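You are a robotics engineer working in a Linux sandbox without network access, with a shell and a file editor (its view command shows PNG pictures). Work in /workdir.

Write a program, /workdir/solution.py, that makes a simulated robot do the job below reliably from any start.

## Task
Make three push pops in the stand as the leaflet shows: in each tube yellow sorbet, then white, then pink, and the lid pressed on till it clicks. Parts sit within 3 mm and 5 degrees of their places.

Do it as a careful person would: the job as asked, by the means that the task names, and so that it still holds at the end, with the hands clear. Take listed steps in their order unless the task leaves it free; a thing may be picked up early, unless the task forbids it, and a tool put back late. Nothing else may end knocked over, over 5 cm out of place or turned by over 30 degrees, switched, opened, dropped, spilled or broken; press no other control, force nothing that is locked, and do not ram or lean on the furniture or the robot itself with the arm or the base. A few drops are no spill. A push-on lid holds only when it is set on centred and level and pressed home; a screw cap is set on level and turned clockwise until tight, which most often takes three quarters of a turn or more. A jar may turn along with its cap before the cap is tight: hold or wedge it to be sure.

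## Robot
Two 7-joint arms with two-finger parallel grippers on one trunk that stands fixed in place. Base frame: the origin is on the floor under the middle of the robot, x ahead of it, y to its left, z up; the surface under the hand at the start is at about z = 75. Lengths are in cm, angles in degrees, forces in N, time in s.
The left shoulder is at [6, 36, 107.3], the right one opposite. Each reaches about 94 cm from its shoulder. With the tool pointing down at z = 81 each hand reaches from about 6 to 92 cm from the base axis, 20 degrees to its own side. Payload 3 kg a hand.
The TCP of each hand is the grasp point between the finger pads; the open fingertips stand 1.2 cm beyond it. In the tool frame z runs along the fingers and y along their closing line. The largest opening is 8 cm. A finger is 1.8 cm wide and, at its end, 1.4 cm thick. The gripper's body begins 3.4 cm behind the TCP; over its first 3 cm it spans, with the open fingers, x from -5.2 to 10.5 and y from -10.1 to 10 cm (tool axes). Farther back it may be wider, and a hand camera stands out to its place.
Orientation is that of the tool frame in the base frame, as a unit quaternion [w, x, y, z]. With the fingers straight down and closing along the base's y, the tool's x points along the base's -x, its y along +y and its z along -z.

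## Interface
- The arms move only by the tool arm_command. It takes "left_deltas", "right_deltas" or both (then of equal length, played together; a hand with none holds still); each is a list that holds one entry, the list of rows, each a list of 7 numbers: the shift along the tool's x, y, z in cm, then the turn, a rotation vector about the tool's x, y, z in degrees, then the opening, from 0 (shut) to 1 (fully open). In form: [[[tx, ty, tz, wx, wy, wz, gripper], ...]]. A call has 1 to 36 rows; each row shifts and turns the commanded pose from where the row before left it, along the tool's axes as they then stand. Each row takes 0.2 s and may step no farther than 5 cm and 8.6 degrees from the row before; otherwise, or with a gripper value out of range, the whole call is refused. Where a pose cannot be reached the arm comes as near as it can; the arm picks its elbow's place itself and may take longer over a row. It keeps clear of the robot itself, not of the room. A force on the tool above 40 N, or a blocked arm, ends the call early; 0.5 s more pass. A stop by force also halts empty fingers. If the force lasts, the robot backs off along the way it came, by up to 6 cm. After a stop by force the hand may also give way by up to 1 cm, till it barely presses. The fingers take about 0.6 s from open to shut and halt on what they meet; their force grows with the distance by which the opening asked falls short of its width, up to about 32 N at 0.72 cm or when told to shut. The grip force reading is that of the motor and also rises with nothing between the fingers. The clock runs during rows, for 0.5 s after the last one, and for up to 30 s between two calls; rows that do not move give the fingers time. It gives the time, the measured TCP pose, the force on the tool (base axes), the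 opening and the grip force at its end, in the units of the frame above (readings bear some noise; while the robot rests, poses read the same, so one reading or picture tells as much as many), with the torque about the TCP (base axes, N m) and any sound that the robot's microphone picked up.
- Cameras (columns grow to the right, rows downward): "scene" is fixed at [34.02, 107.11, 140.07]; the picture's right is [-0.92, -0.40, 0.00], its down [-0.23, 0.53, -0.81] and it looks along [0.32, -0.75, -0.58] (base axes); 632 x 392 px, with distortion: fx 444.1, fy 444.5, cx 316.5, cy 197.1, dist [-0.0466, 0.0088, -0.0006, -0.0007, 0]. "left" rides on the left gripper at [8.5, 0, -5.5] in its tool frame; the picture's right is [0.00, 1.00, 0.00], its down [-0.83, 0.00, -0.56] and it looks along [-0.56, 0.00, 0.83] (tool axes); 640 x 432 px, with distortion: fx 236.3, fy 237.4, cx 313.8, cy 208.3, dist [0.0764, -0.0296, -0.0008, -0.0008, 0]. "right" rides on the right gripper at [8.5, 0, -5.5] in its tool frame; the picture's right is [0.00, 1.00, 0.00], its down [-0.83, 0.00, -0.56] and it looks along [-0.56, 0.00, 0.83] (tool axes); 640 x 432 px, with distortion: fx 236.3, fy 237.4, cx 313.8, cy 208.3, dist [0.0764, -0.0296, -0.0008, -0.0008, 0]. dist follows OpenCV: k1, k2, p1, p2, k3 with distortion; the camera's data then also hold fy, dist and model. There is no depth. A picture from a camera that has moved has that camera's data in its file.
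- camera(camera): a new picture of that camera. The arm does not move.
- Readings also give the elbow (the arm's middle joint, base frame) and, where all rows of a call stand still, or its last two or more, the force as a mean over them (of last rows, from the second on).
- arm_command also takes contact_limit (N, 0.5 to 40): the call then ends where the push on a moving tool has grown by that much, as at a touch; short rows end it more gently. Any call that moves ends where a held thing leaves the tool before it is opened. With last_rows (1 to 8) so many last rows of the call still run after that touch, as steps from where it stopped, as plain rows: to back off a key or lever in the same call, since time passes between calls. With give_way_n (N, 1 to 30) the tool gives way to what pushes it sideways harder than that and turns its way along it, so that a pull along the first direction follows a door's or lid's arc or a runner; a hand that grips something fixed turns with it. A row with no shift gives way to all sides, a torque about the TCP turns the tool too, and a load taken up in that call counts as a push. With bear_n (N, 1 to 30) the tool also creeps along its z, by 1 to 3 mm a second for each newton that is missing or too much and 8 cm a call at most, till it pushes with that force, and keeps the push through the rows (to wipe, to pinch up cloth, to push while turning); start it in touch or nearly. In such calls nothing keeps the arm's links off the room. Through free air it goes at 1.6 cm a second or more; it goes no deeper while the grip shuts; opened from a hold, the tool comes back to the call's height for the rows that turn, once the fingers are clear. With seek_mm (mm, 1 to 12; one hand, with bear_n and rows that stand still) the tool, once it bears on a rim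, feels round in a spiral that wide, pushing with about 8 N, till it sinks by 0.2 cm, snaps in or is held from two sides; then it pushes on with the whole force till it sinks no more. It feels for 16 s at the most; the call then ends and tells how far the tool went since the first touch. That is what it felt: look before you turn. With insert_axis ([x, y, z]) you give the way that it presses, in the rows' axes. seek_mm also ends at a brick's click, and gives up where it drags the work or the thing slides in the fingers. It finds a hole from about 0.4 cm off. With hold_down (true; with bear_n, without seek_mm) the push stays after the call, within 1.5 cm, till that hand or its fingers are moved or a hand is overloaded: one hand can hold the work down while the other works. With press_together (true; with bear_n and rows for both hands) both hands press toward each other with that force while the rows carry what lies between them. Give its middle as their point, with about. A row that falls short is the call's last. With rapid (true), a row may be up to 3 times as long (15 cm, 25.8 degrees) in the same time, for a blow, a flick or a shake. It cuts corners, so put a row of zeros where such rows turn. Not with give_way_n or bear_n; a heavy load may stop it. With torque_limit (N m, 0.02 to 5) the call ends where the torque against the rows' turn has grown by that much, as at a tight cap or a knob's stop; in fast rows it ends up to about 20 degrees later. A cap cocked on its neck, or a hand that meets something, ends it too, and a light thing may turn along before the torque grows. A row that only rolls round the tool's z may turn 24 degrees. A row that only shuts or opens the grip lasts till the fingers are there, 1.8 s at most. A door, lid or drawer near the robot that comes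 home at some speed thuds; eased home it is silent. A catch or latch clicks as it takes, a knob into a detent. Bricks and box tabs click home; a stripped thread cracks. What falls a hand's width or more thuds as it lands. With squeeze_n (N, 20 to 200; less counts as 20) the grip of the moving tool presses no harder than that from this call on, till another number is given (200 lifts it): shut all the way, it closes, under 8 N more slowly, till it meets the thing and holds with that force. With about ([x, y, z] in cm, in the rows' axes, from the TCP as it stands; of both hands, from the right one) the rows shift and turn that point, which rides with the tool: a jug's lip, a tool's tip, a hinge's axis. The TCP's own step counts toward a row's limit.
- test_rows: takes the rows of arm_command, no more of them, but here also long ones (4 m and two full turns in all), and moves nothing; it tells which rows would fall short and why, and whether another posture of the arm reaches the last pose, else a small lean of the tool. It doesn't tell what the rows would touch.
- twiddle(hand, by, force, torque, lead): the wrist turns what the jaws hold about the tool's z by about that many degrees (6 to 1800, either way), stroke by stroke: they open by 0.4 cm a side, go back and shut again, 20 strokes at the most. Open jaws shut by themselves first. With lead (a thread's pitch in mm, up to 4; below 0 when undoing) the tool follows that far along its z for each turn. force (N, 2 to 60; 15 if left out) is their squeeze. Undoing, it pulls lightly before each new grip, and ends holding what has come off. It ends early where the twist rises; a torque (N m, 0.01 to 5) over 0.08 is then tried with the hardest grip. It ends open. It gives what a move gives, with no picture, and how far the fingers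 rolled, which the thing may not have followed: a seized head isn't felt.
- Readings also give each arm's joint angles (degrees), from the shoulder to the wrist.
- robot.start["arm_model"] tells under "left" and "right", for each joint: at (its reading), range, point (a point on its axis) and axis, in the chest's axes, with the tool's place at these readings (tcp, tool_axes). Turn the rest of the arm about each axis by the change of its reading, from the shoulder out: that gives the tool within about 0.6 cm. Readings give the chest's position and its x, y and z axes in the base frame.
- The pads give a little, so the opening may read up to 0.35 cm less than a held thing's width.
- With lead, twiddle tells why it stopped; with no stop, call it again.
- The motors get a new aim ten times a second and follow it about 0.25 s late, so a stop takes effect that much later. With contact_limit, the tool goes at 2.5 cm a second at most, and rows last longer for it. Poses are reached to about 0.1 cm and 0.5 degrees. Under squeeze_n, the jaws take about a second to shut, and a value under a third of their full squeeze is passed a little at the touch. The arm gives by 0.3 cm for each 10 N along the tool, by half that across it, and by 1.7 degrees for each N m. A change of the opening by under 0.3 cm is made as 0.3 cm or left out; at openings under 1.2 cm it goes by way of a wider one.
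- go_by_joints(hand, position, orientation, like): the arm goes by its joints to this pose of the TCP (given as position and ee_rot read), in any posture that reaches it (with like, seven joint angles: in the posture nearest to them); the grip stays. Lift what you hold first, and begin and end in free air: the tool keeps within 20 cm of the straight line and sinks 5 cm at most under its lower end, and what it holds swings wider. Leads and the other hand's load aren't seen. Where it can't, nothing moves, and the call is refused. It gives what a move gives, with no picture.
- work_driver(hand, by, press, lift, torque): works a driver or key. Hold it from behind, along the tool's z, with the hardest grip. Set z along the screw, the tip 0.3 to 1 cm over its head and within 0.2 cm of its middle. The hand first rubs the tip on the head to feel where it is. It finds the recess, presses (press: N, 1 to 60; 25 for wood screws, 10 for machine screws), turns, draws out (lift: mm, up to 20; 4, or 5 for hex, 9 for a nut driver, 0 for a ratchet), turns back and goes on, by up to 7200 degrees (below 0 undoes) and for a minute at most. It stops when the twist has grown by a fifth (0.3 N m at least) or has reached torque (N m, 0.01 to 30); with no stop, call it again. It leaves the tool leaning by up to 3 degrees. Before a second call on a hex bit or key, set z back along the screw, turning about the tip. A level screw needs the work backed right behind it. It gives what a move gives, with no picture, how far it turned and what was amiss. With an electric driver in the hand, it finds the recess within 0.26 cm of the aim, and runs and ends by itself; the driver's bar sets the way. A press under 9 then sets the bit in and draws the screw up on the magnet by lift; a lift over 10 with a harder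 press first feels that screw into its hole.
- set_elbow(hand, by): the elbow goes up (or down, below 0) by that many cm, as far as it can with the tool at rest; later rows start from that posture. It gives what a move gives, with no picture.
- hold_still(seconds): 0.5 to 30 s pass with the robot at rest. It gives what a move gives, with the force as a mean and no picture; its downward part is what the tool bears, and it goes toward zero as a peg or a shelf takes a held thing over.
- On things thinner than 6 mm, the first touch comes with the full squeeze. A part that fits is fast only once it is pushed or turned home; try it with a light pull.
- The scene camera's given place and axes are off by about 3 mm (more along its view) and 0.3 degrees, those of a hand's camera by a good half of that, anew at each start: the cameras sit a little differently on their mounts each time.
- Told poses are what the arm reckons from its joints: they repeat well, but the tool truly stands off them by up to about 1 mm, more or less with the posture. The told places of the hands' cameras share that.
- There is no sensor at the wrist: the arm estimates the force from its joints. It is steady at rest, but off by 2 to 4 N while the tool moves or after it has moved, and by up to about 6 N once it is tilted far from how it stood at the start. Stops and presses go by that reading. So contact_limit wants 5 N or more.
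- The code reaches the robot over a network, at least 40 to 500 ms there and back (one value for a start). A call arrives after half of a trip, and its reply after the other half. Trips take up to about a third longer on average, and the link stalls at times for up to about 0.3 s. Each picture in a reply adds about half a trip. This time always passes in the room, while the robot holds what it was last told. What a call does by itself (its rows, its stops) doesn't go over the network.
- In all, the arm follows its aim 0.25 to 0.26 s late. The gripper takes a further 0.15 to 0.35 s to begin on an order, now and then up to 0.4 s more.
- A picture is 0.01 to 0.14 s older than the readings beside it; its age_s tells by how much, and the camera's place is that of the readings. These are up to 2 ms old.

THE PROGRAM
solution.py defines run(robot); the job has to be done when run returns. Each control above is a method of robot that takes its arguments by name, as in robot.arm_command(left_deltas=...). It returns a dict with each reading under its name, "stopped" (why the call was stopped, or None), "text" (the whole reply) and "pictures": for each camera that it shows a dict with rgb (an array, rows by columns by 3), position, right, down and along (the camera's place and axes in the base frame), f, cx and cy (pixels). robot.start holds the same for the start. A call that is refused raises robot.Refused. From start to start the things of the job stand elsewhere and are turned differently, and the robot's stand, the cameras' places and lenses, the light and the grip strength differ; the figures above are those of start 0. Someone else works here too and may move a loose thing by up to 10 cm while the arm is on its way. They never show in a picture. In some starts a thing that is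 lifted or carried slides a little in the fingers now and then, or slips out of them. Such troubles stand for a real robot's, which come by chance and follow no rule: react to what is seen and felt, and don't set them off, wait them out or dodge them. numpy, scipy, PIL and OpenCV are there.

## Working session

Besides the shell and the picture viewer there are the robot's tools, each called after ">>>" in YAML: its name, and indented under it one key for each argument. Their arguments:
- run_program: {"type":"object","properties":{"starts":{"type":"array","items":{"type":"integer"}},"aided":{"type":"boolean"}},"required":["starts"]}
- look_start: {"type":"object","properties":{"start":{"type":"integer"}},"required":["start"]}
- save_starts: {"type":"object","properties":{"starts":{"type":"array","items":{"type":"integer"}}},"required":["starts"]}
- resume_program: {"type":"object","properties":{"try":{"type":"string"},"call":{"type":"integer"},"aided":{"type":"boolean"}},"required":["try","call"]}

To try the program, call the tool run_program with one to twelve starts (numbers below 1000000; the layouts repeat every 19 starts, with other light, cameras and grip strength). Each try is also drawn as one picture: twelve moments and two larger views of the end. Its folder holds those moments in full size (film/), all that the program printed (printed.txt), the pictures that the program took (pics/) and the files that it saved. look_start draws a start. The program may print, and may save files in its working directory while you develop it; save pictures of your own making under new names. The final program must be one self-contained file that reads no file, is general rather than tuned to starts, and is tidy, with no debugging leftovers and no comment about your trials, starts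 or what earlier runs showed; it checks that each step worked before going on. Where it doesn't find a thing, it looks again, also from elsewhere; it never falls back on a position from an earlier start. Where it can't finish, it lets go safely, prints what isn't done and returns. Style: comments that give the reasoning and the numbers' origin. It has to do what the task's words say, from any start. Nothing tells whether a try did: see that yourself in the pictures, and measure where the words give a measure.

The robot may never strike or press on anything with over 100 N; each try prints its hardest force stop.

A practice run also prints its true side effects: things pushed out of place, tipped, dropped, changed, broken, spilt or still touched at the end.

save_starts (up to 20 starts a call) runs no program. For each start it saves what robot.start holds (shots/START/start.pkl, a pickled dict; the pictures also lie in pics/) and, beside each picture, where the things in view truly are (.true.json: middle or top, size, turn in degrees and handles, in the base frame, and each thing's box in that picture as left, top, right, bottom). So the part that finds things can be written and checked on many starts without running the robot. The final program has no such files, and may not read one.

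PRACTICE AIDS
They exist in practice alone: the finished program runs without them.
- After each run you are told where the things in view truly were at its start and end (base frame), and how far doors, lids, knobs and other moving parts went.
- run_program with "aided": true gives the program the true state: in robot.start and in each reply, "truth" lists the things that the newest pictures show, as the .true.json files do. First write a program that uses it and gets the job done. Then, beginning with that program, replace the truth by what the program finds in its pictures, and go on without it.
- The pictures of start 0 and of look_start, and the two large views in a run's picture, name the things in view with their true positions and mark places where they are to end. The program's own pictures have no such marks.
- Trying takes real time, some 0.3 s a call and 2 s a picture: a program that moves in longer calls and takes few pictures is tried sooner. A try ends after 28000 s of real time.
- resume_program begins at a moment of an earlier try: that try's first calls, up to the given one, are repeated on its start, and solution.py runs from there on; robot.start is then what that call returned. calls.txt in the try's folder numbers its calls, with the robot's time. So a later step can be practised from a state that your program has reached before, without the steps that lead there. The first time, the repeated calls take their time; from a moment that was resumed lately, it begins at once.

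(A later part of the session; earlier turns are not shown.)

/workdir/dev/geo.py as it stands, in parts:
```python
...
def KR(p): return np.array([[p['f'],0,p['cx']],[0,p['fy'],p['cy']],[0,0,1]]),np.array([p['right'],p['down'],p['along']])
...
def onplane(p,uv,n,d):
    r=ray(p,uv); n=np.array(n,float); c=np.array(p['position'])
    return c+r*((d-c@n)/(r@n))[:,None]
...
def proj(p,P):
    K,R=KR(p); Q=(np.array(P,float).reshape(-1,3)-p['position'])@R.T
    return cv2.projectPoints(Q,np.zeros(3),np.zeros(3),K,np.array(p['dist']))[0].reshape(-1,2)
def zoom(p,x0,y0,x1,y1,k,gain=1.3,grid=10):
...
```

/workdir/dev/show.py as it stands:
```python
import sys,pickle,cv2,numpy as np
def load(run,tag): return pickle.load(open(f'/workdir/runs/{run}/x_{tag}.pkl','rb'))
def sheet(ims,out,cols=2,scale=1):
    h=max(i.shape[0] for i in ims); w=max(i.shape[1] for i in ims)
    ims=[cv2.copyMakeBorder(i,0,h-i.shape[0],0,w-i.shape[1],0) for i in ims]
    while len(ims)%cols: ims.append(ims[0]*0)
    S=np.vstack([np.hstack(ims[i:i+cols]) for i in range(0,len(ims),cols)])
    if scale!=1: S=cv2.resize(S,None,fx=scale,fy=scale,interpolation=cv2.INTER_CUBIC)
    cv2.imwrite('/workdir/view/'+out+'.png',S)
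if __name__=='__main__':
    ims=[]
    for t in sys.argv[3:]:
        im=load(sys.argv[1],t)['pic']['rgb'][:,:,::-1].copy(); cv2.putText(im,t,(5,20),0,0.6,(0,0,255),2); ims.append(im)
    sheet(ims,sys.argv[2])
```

View /workdir/view/a.png

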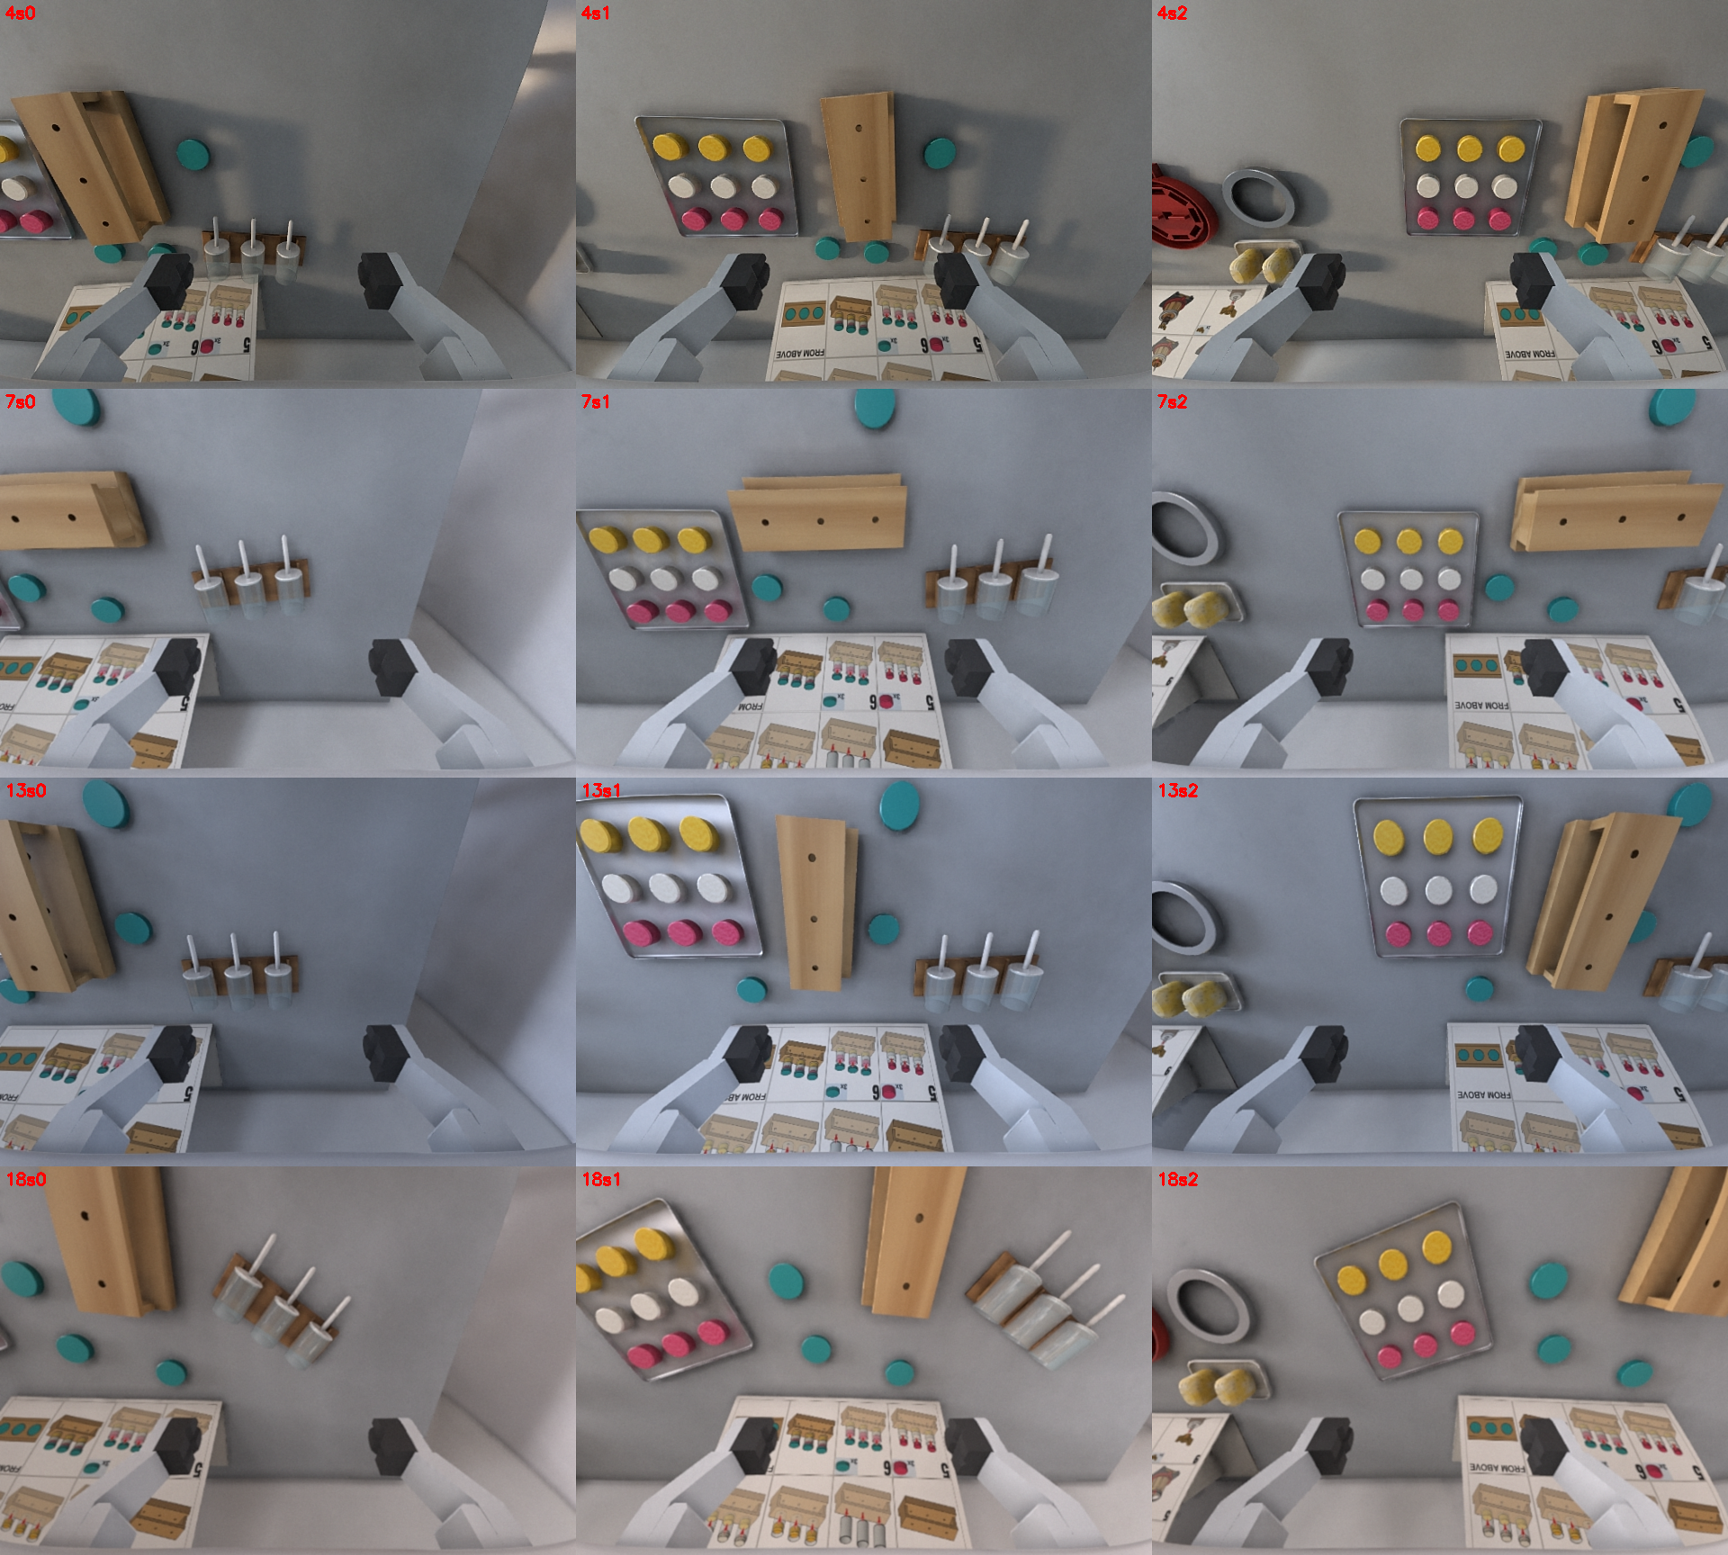

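```bash
cd /workdir/dev; python3 - <<'E'
from show import *
ims=[]
for s,ts in ((4,('r1a','r1b','st1')),(13,('r1a','r2b','st0')),(5,('r0b','l0','t0a')),(16,('r1b','st1','t0b'))):
    for t in ts:
        im=load(f'013_start{s}',t)['pic']['rgb'][:,:,::-1].copy(); cv2.putText(im,f'{s}{t}',(5,20),0,0.6,(0,0,255),2); ims.append(im)
sheet(ims,'a',cols=3,scale=0.9)
E
```

```text
(no output)
```

View /workdir/view/a.png

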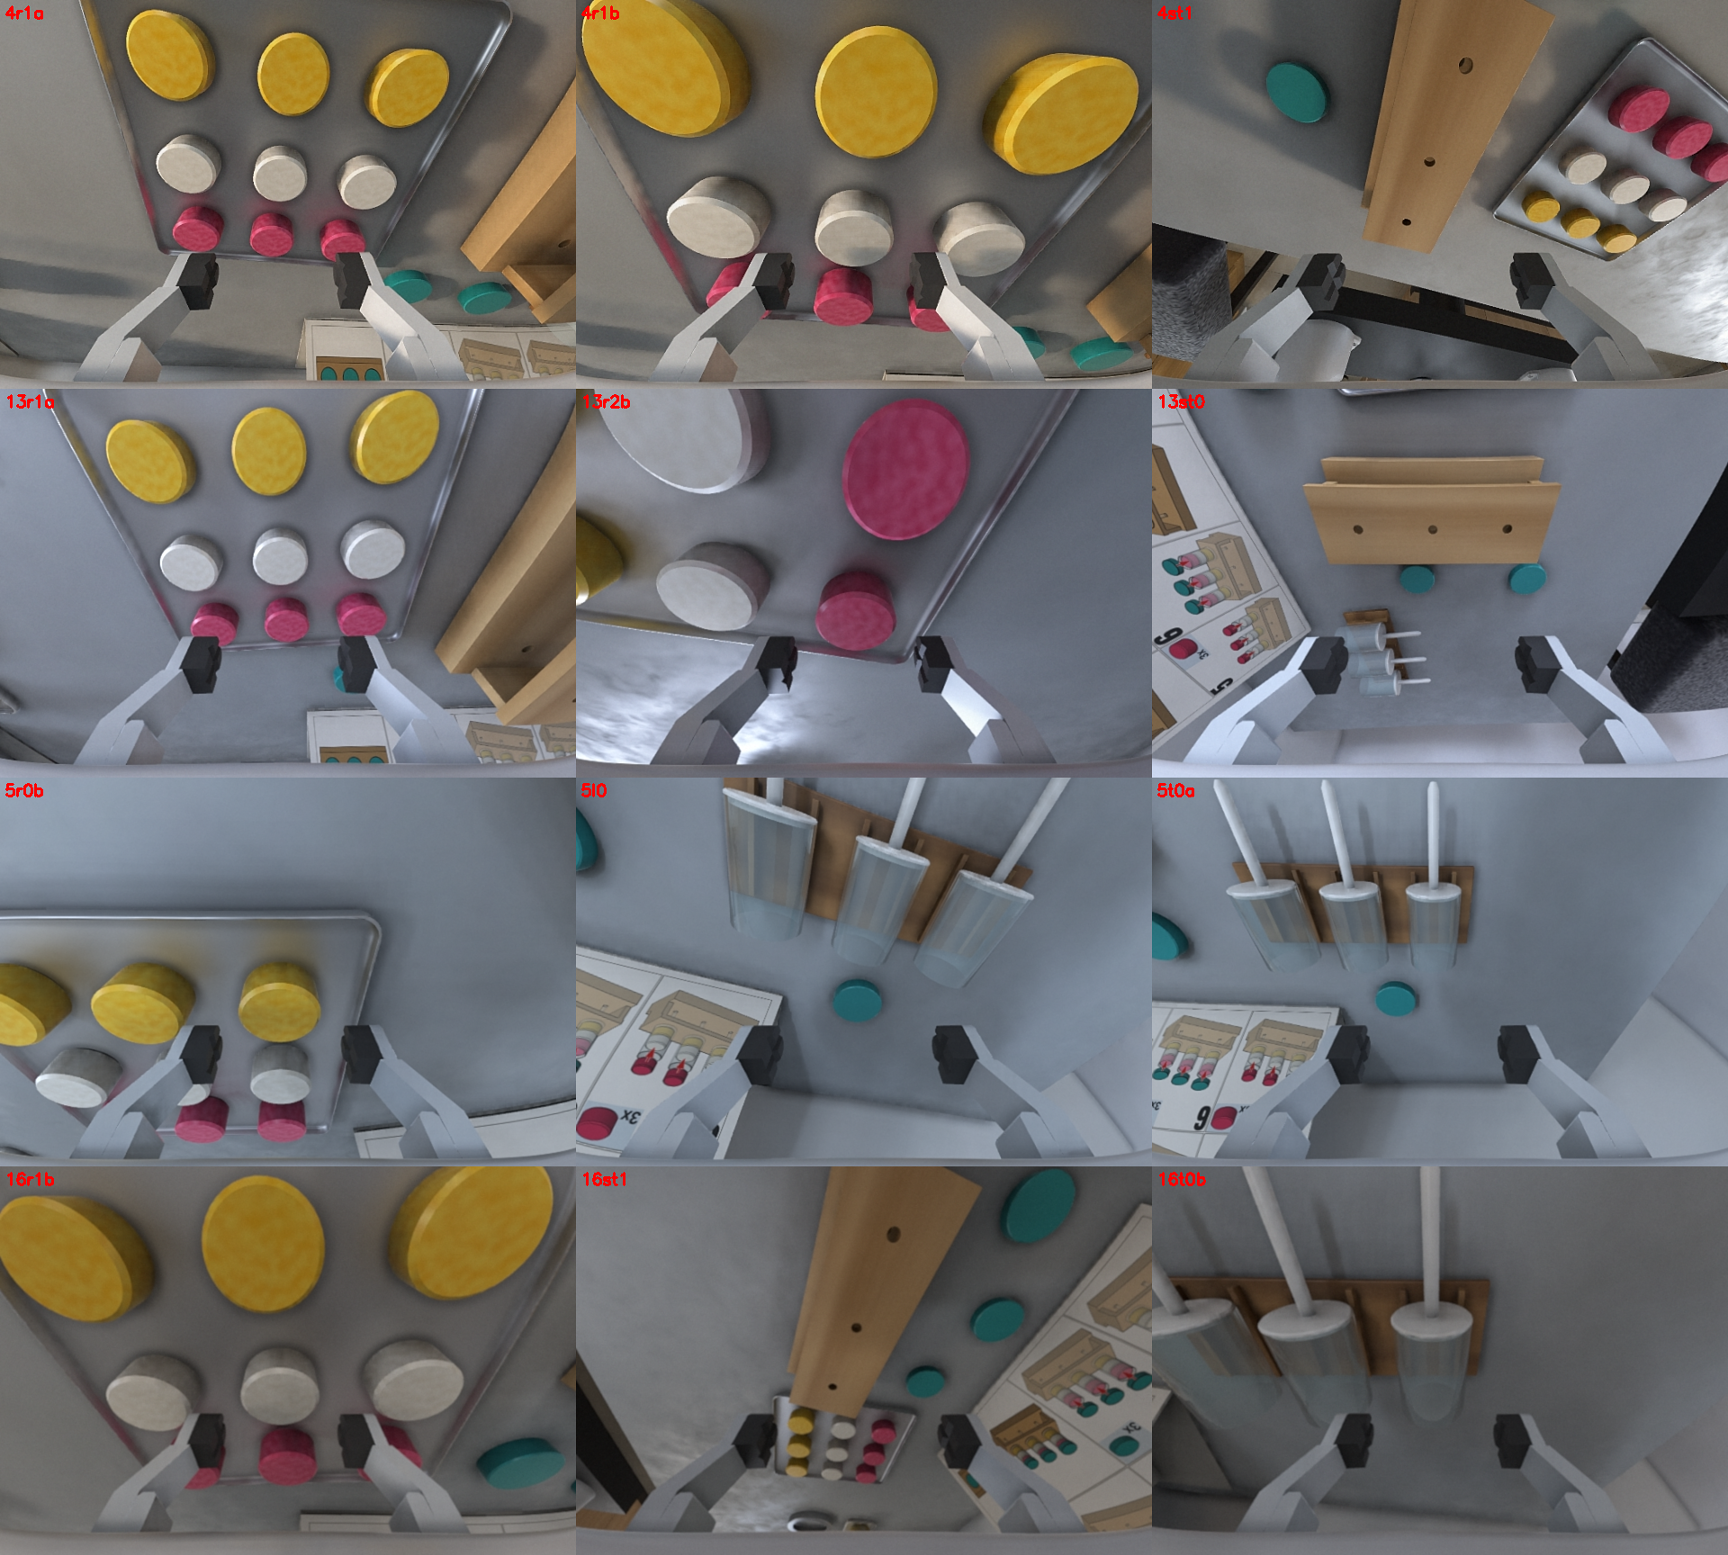

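```bash
cd /workdir/dev; python3 - <<'E'
from show import *
ims=[]
for r,t in (('004_start0','r0_3'),('004_start0','r0_5'),('004_start0','r0_7'),('004_start0','r1_3'),('004_start0','r1_7'),('004_start0','r2_7'),('004_start0','t13'),('007_start0','l3'),('007_start0','l6')):
        im=load(r,t)['pic']['rgb'][:,:,::-1].copy(); cv2.putText(im,f'{t}',(5,20),0,0.6,(0,0,255),2); ims.append(im)
sheet(ims,'b',cols=3,scale=0.9)
E
```

```text
(no output)
```

View /workdir/view/b.png

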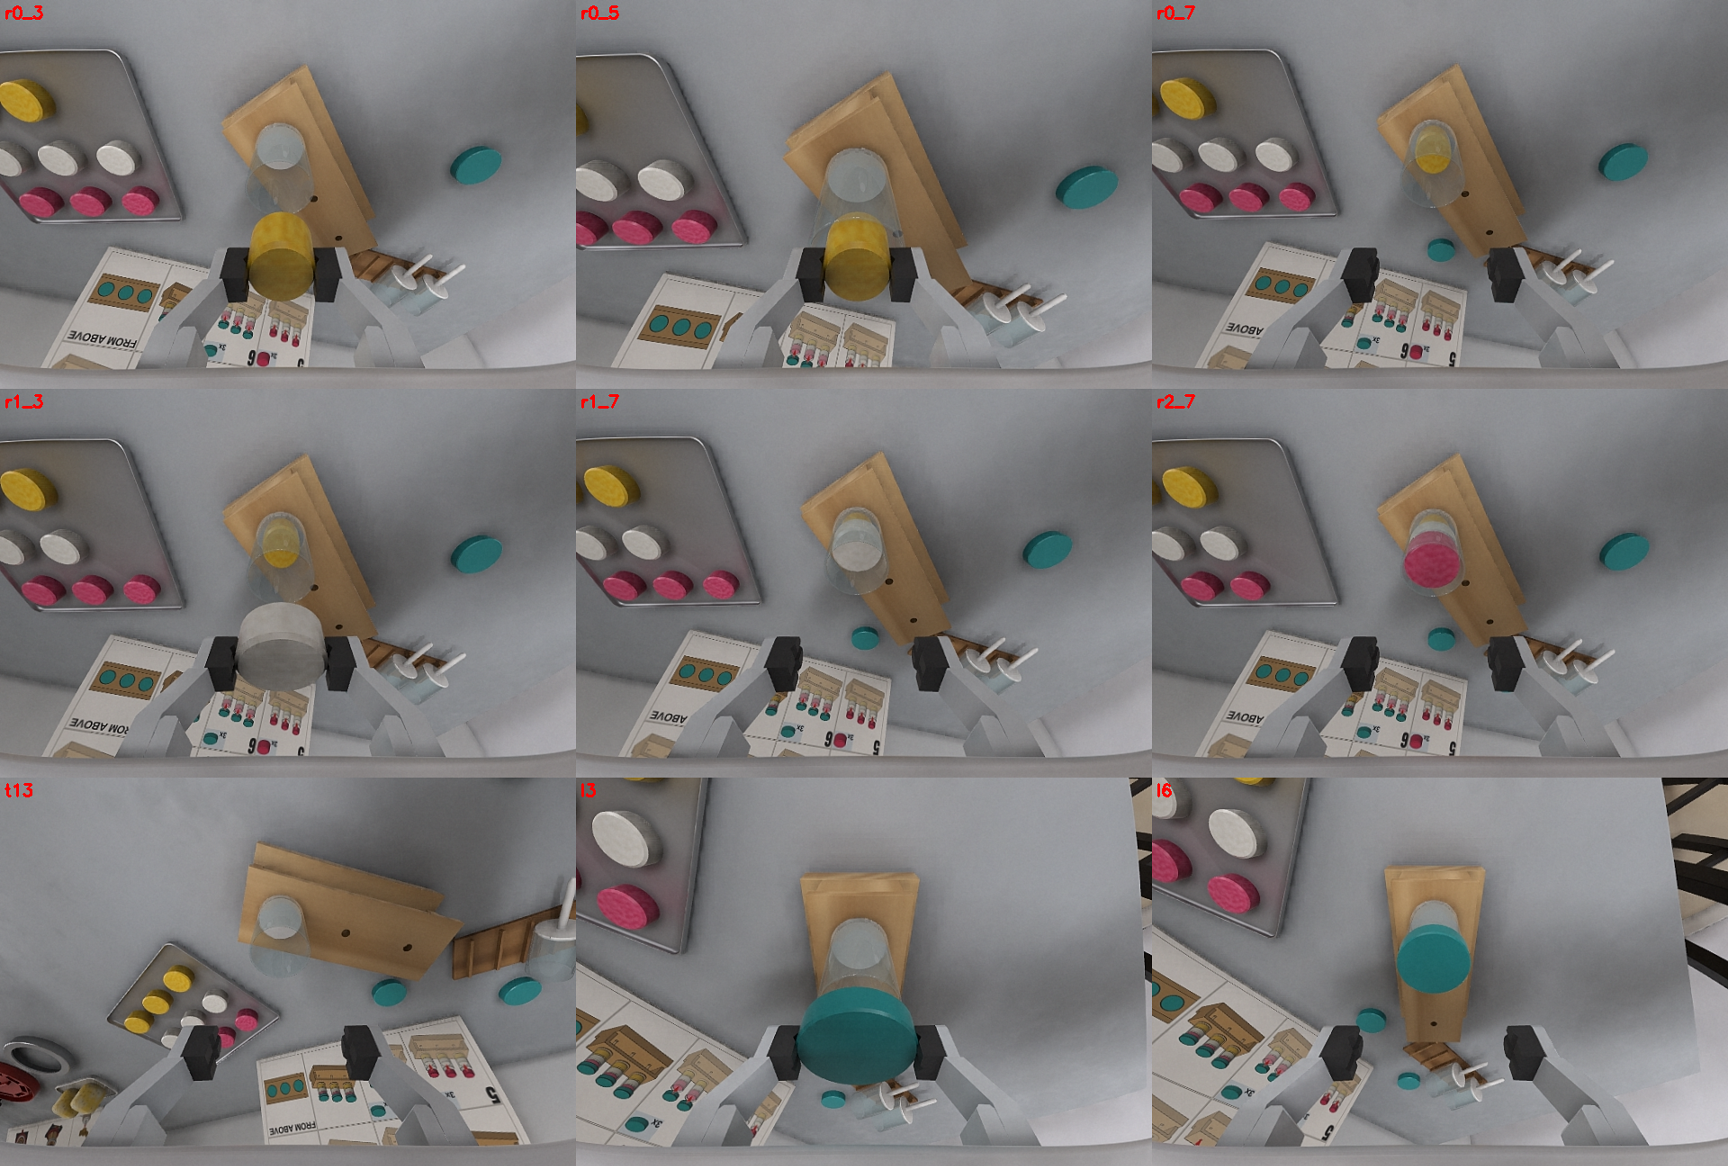

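```bash
cd /workdir/dev; cat > mos.py <<'E'
from geo import *
def plan(p,z,x0,x1,y0,y1,res):
    X,Y=np.meshgrid(np.arange(x0,x1,res),np.arange(y0,y1,res),indexing='ij')
    K,R=KR(p); Q=(np.stack([X,Y,X*0+z],-1)-p['position'])@R.T
    x,y=Q[...,0]/Q[...,2],Q[...,1]/Q[...,2]; r2=x*x+y*y; k1,k2,p1,p2,k3=p['dist']
    s=1+k1*r2+k2*r2*r2
    u=(x*s+2*p1*x*y+p2*(r2+2*x*x))*p['f']+p['cx']; v=(y*s+p1*(r2+2*y*y)+2*p2*x*y)*p['fy']+p['cy']
    u[(r2>3)|(Q[...,2]<0)]=-9
    return cv2.remap(p['rgb'],u.astype('f4'),v.astype('f4'),cv2.INTER_LINEAR)
if __name__=='__main__':
    ims=[]
    for s in (1,3,4,5,6,8,13,18):
        a=plan(load(f'013_start{s}','s0')['pic'],75,30,120,45,115,.3); b=plan(load(f'013_start{s}','s1')['pic'],75,30,120,15,45,.3); c=plan(load(f'013_start{s}','s2')['pic'],75,30,120,-45,15,.3)
        im=np.hstack([c,b,a])[:,:,::-1].copy()
        for y in range(-40,115,10): cv2.putText(im,str(y),(int((y+45)/.3)-5,10),0,.33,(0,0,255)); cv2.line(im,(int((y+45)/.3),12),(int((y+45)/.3),18),(0,0,255))
        for x in range(40,120,10): cv2.putText(im,str(x),(8,int((x-30)/.3)+4),0,.33,(0,0,255)); cv2.line(im,(0,int((x-30)/.3)),(6,int((x-30)/.3)),(0,0,255))
        cv2.putText(im,str(s),(480,40),0,.7,(0,0,255),2); ims.append(im)
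    sheet(ims,'a',cols=3)
    sheet([zoom(load('003_start0','standC')['pic'],160,110,460,260,3.2),zoom(load('003_start0','standA')['pic'],340,70,540,220,3.2)],'b')
E
python3 mos.py
```

```text
(no output)
```

View /workdir/view/a.png

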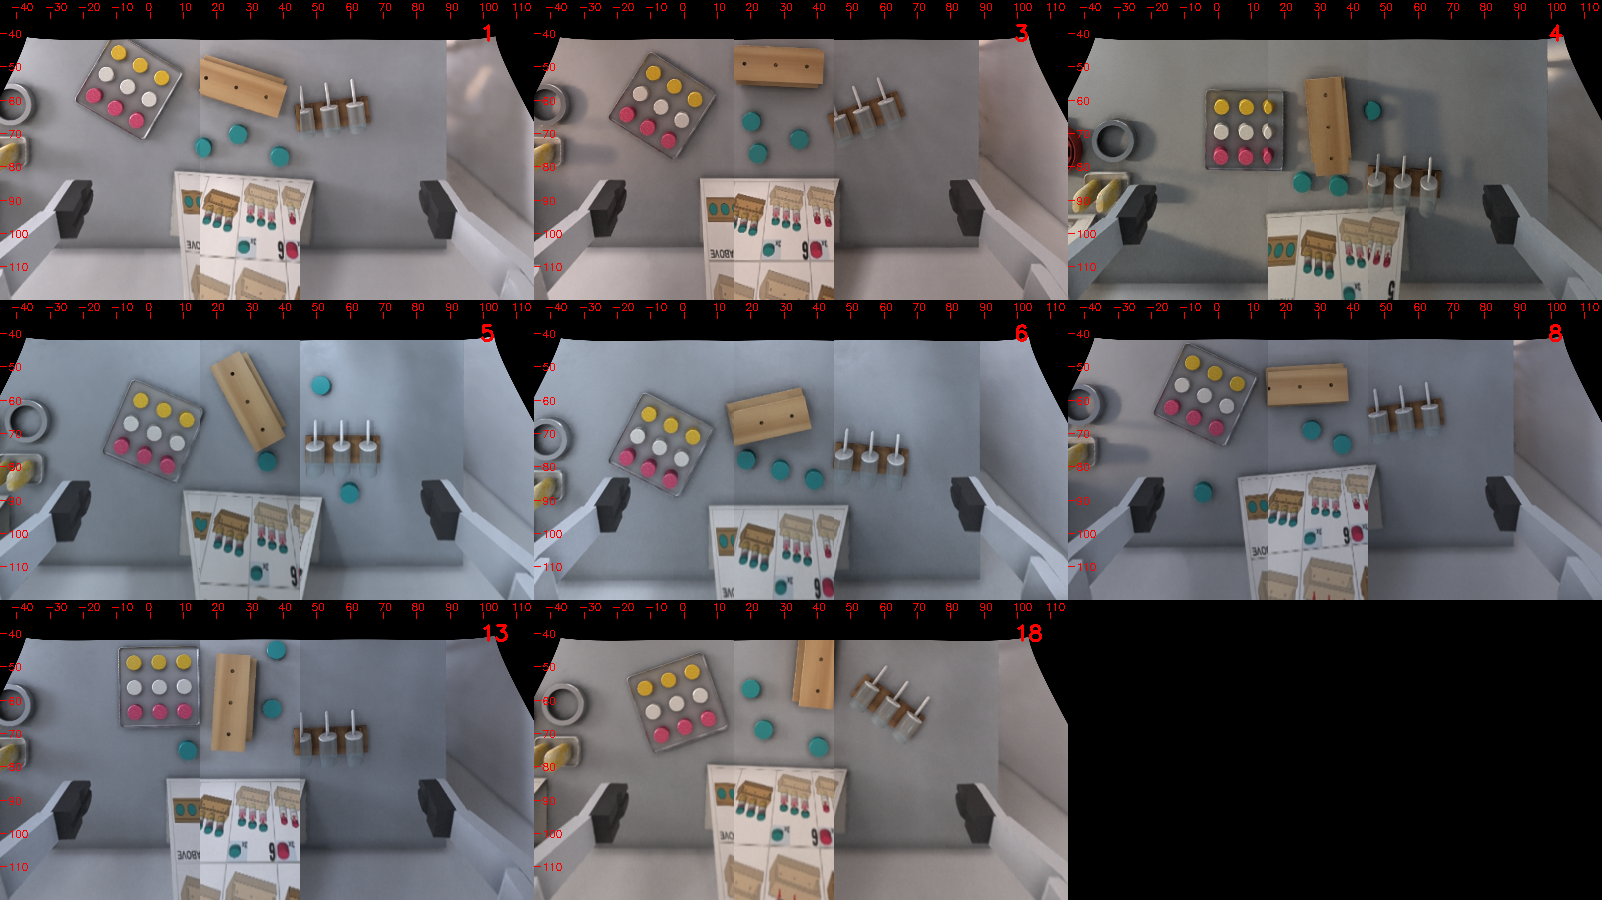

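View /workdir/view/b.png

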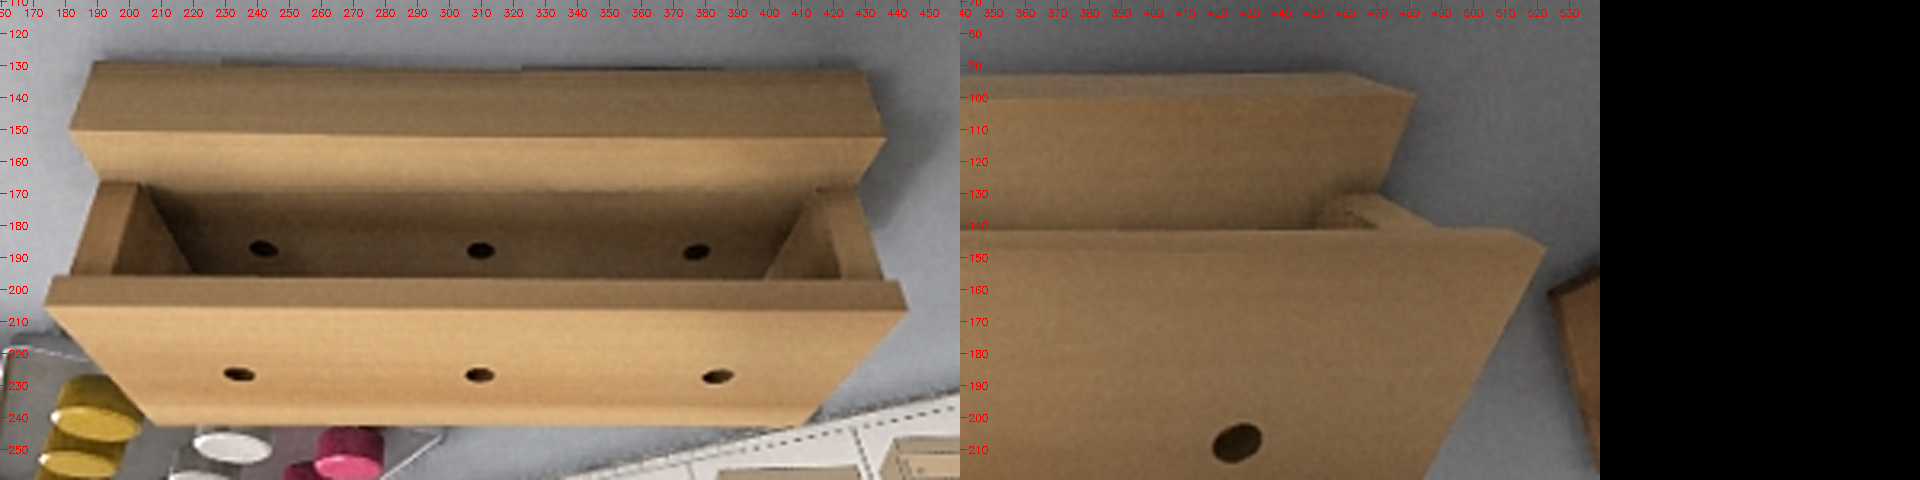

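```bash
cd /workdir/dev; cat > col.py <<'E'
from geo import *
import glob,os,collections
D=collections.defaultdict(list)
for run in sorted(glob.glob('/workdir/runs/013_*')):
    T=pickle.load(open(run+'/T.pkl','rb')); casts=[]
    for f in sorted(glob.glob(run+'/x_*.pkl')):
        p=pickle.load(open(f,'rb'))['pic']
        L=np.log(cv2.GaussianBlur(p['rgb'].astype('f4'),(0,0),1)+8); C=np.stack([L[...,0]-L[...,1],L[...,2]-L[...,1]],-1)
        m=(np.linalg.norm(C,axis=-1)<.3)&(L[...,1]>np.log(58)); cast=np.median(C[m],0); C-=cast; casts.append(cast); med=np.median(L[...,1][m])
        for t in T:
            n=t['name'].split()[0] if 'sorbet' in t['name'] else ' '.join(t['name'].split()[-1:])
            if n=='tube': continue
            c=np.array(t['centre']); c[2]=t['foot_top_z'][1]
            if n=='stand': c[:2]+=3.5*np.array([np.cos(np.radians(t['yaw'])),np.sin(np.radians(t['yaw']))])
            if n=='rest': c[2]=75.5; c[:2]+=3.6*np.array([np.cos(np.radians(t['yaw'])),np.sin(np.radians(t['yaw']))])
            if (c-p['position'])@np.array(p['along'])<5 or np.linalg.norm(c[:2]-p['position'][:2])>1.2*(p['position'][2]-c[2]): continue
            u,v=proj(p,c)[0]
            if 3<u<636 and 3<v<270: D[n].append([*C[int(v),int(u)],L[int(v),int(u),1]-med])
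    print(run[-7:],np.mean(casts,0),np.std(casts,0))
for n,v in D.items():
    v=np.array(v); print(n,len(v),*[np.percentile(v,q,axis=0).round(2) for q in (2,10,50,90,98)])
E
python3 col.py
```

```text
_start1 [0.027 0.025] [0.009 0.006]
start13 [-0.043  0.096] [0.008 0.005]
start16 [0.003 0.005] [0.012 0.015]
start18 [0.038 0.   ] [0.007 0.005]
_start3 [ 0.077 -0.005] [0.015 0.01 ]
_start4 [ 0.014 -0.026] [0.014 0.014]
_start5 [-0.076  0.088] [0.009 0.006]
_start6 [-0.05   0.075] [0.009 0.007]
_start7 [-0.025  0.058] [0.009 0.005]
_start8 [-0.016  0.077] [0.017 0.014]
lid 137 [-1.   -0.04 -0.36] [-0.93 -0.02 -0.28] [-0.87 -0.01 -0.14] [-0.8   0.   -0.05] [-0.7   0.01  0.01]
passion 169 [ 0.17 -1.16 -0.01] [ 0.18 -1.12  0.08] [ 0.21 -1.02  0.17] [ 0.22 -0.86  0.27] [ 0.24 -0.7   0.34]
coconut 146 [-0.   -0.07  0.18] [ 0.01 -0.06  0.24] [ 0.03 -0.05  0.32] [ 0.04 -0.04  0.42] [ 0.05 -0.03  0.45]
raspberry 113 [ 0.77  0.26 -0.76] [ 0.81  0.28 -0.72] [ 0.87  0.3  -0.6 ] [ 0.93  0.33 -0.48] [ 0.98  0.36 -0.44]
stand 43 [ 0.19 -0.37 -0.21] [ 0.22 -0.35 -0.14] [ 0.23 -0.34 -0.07] [ 0.24 -0.33 -0.01] [ 0.25 -0.29  0.01]
```

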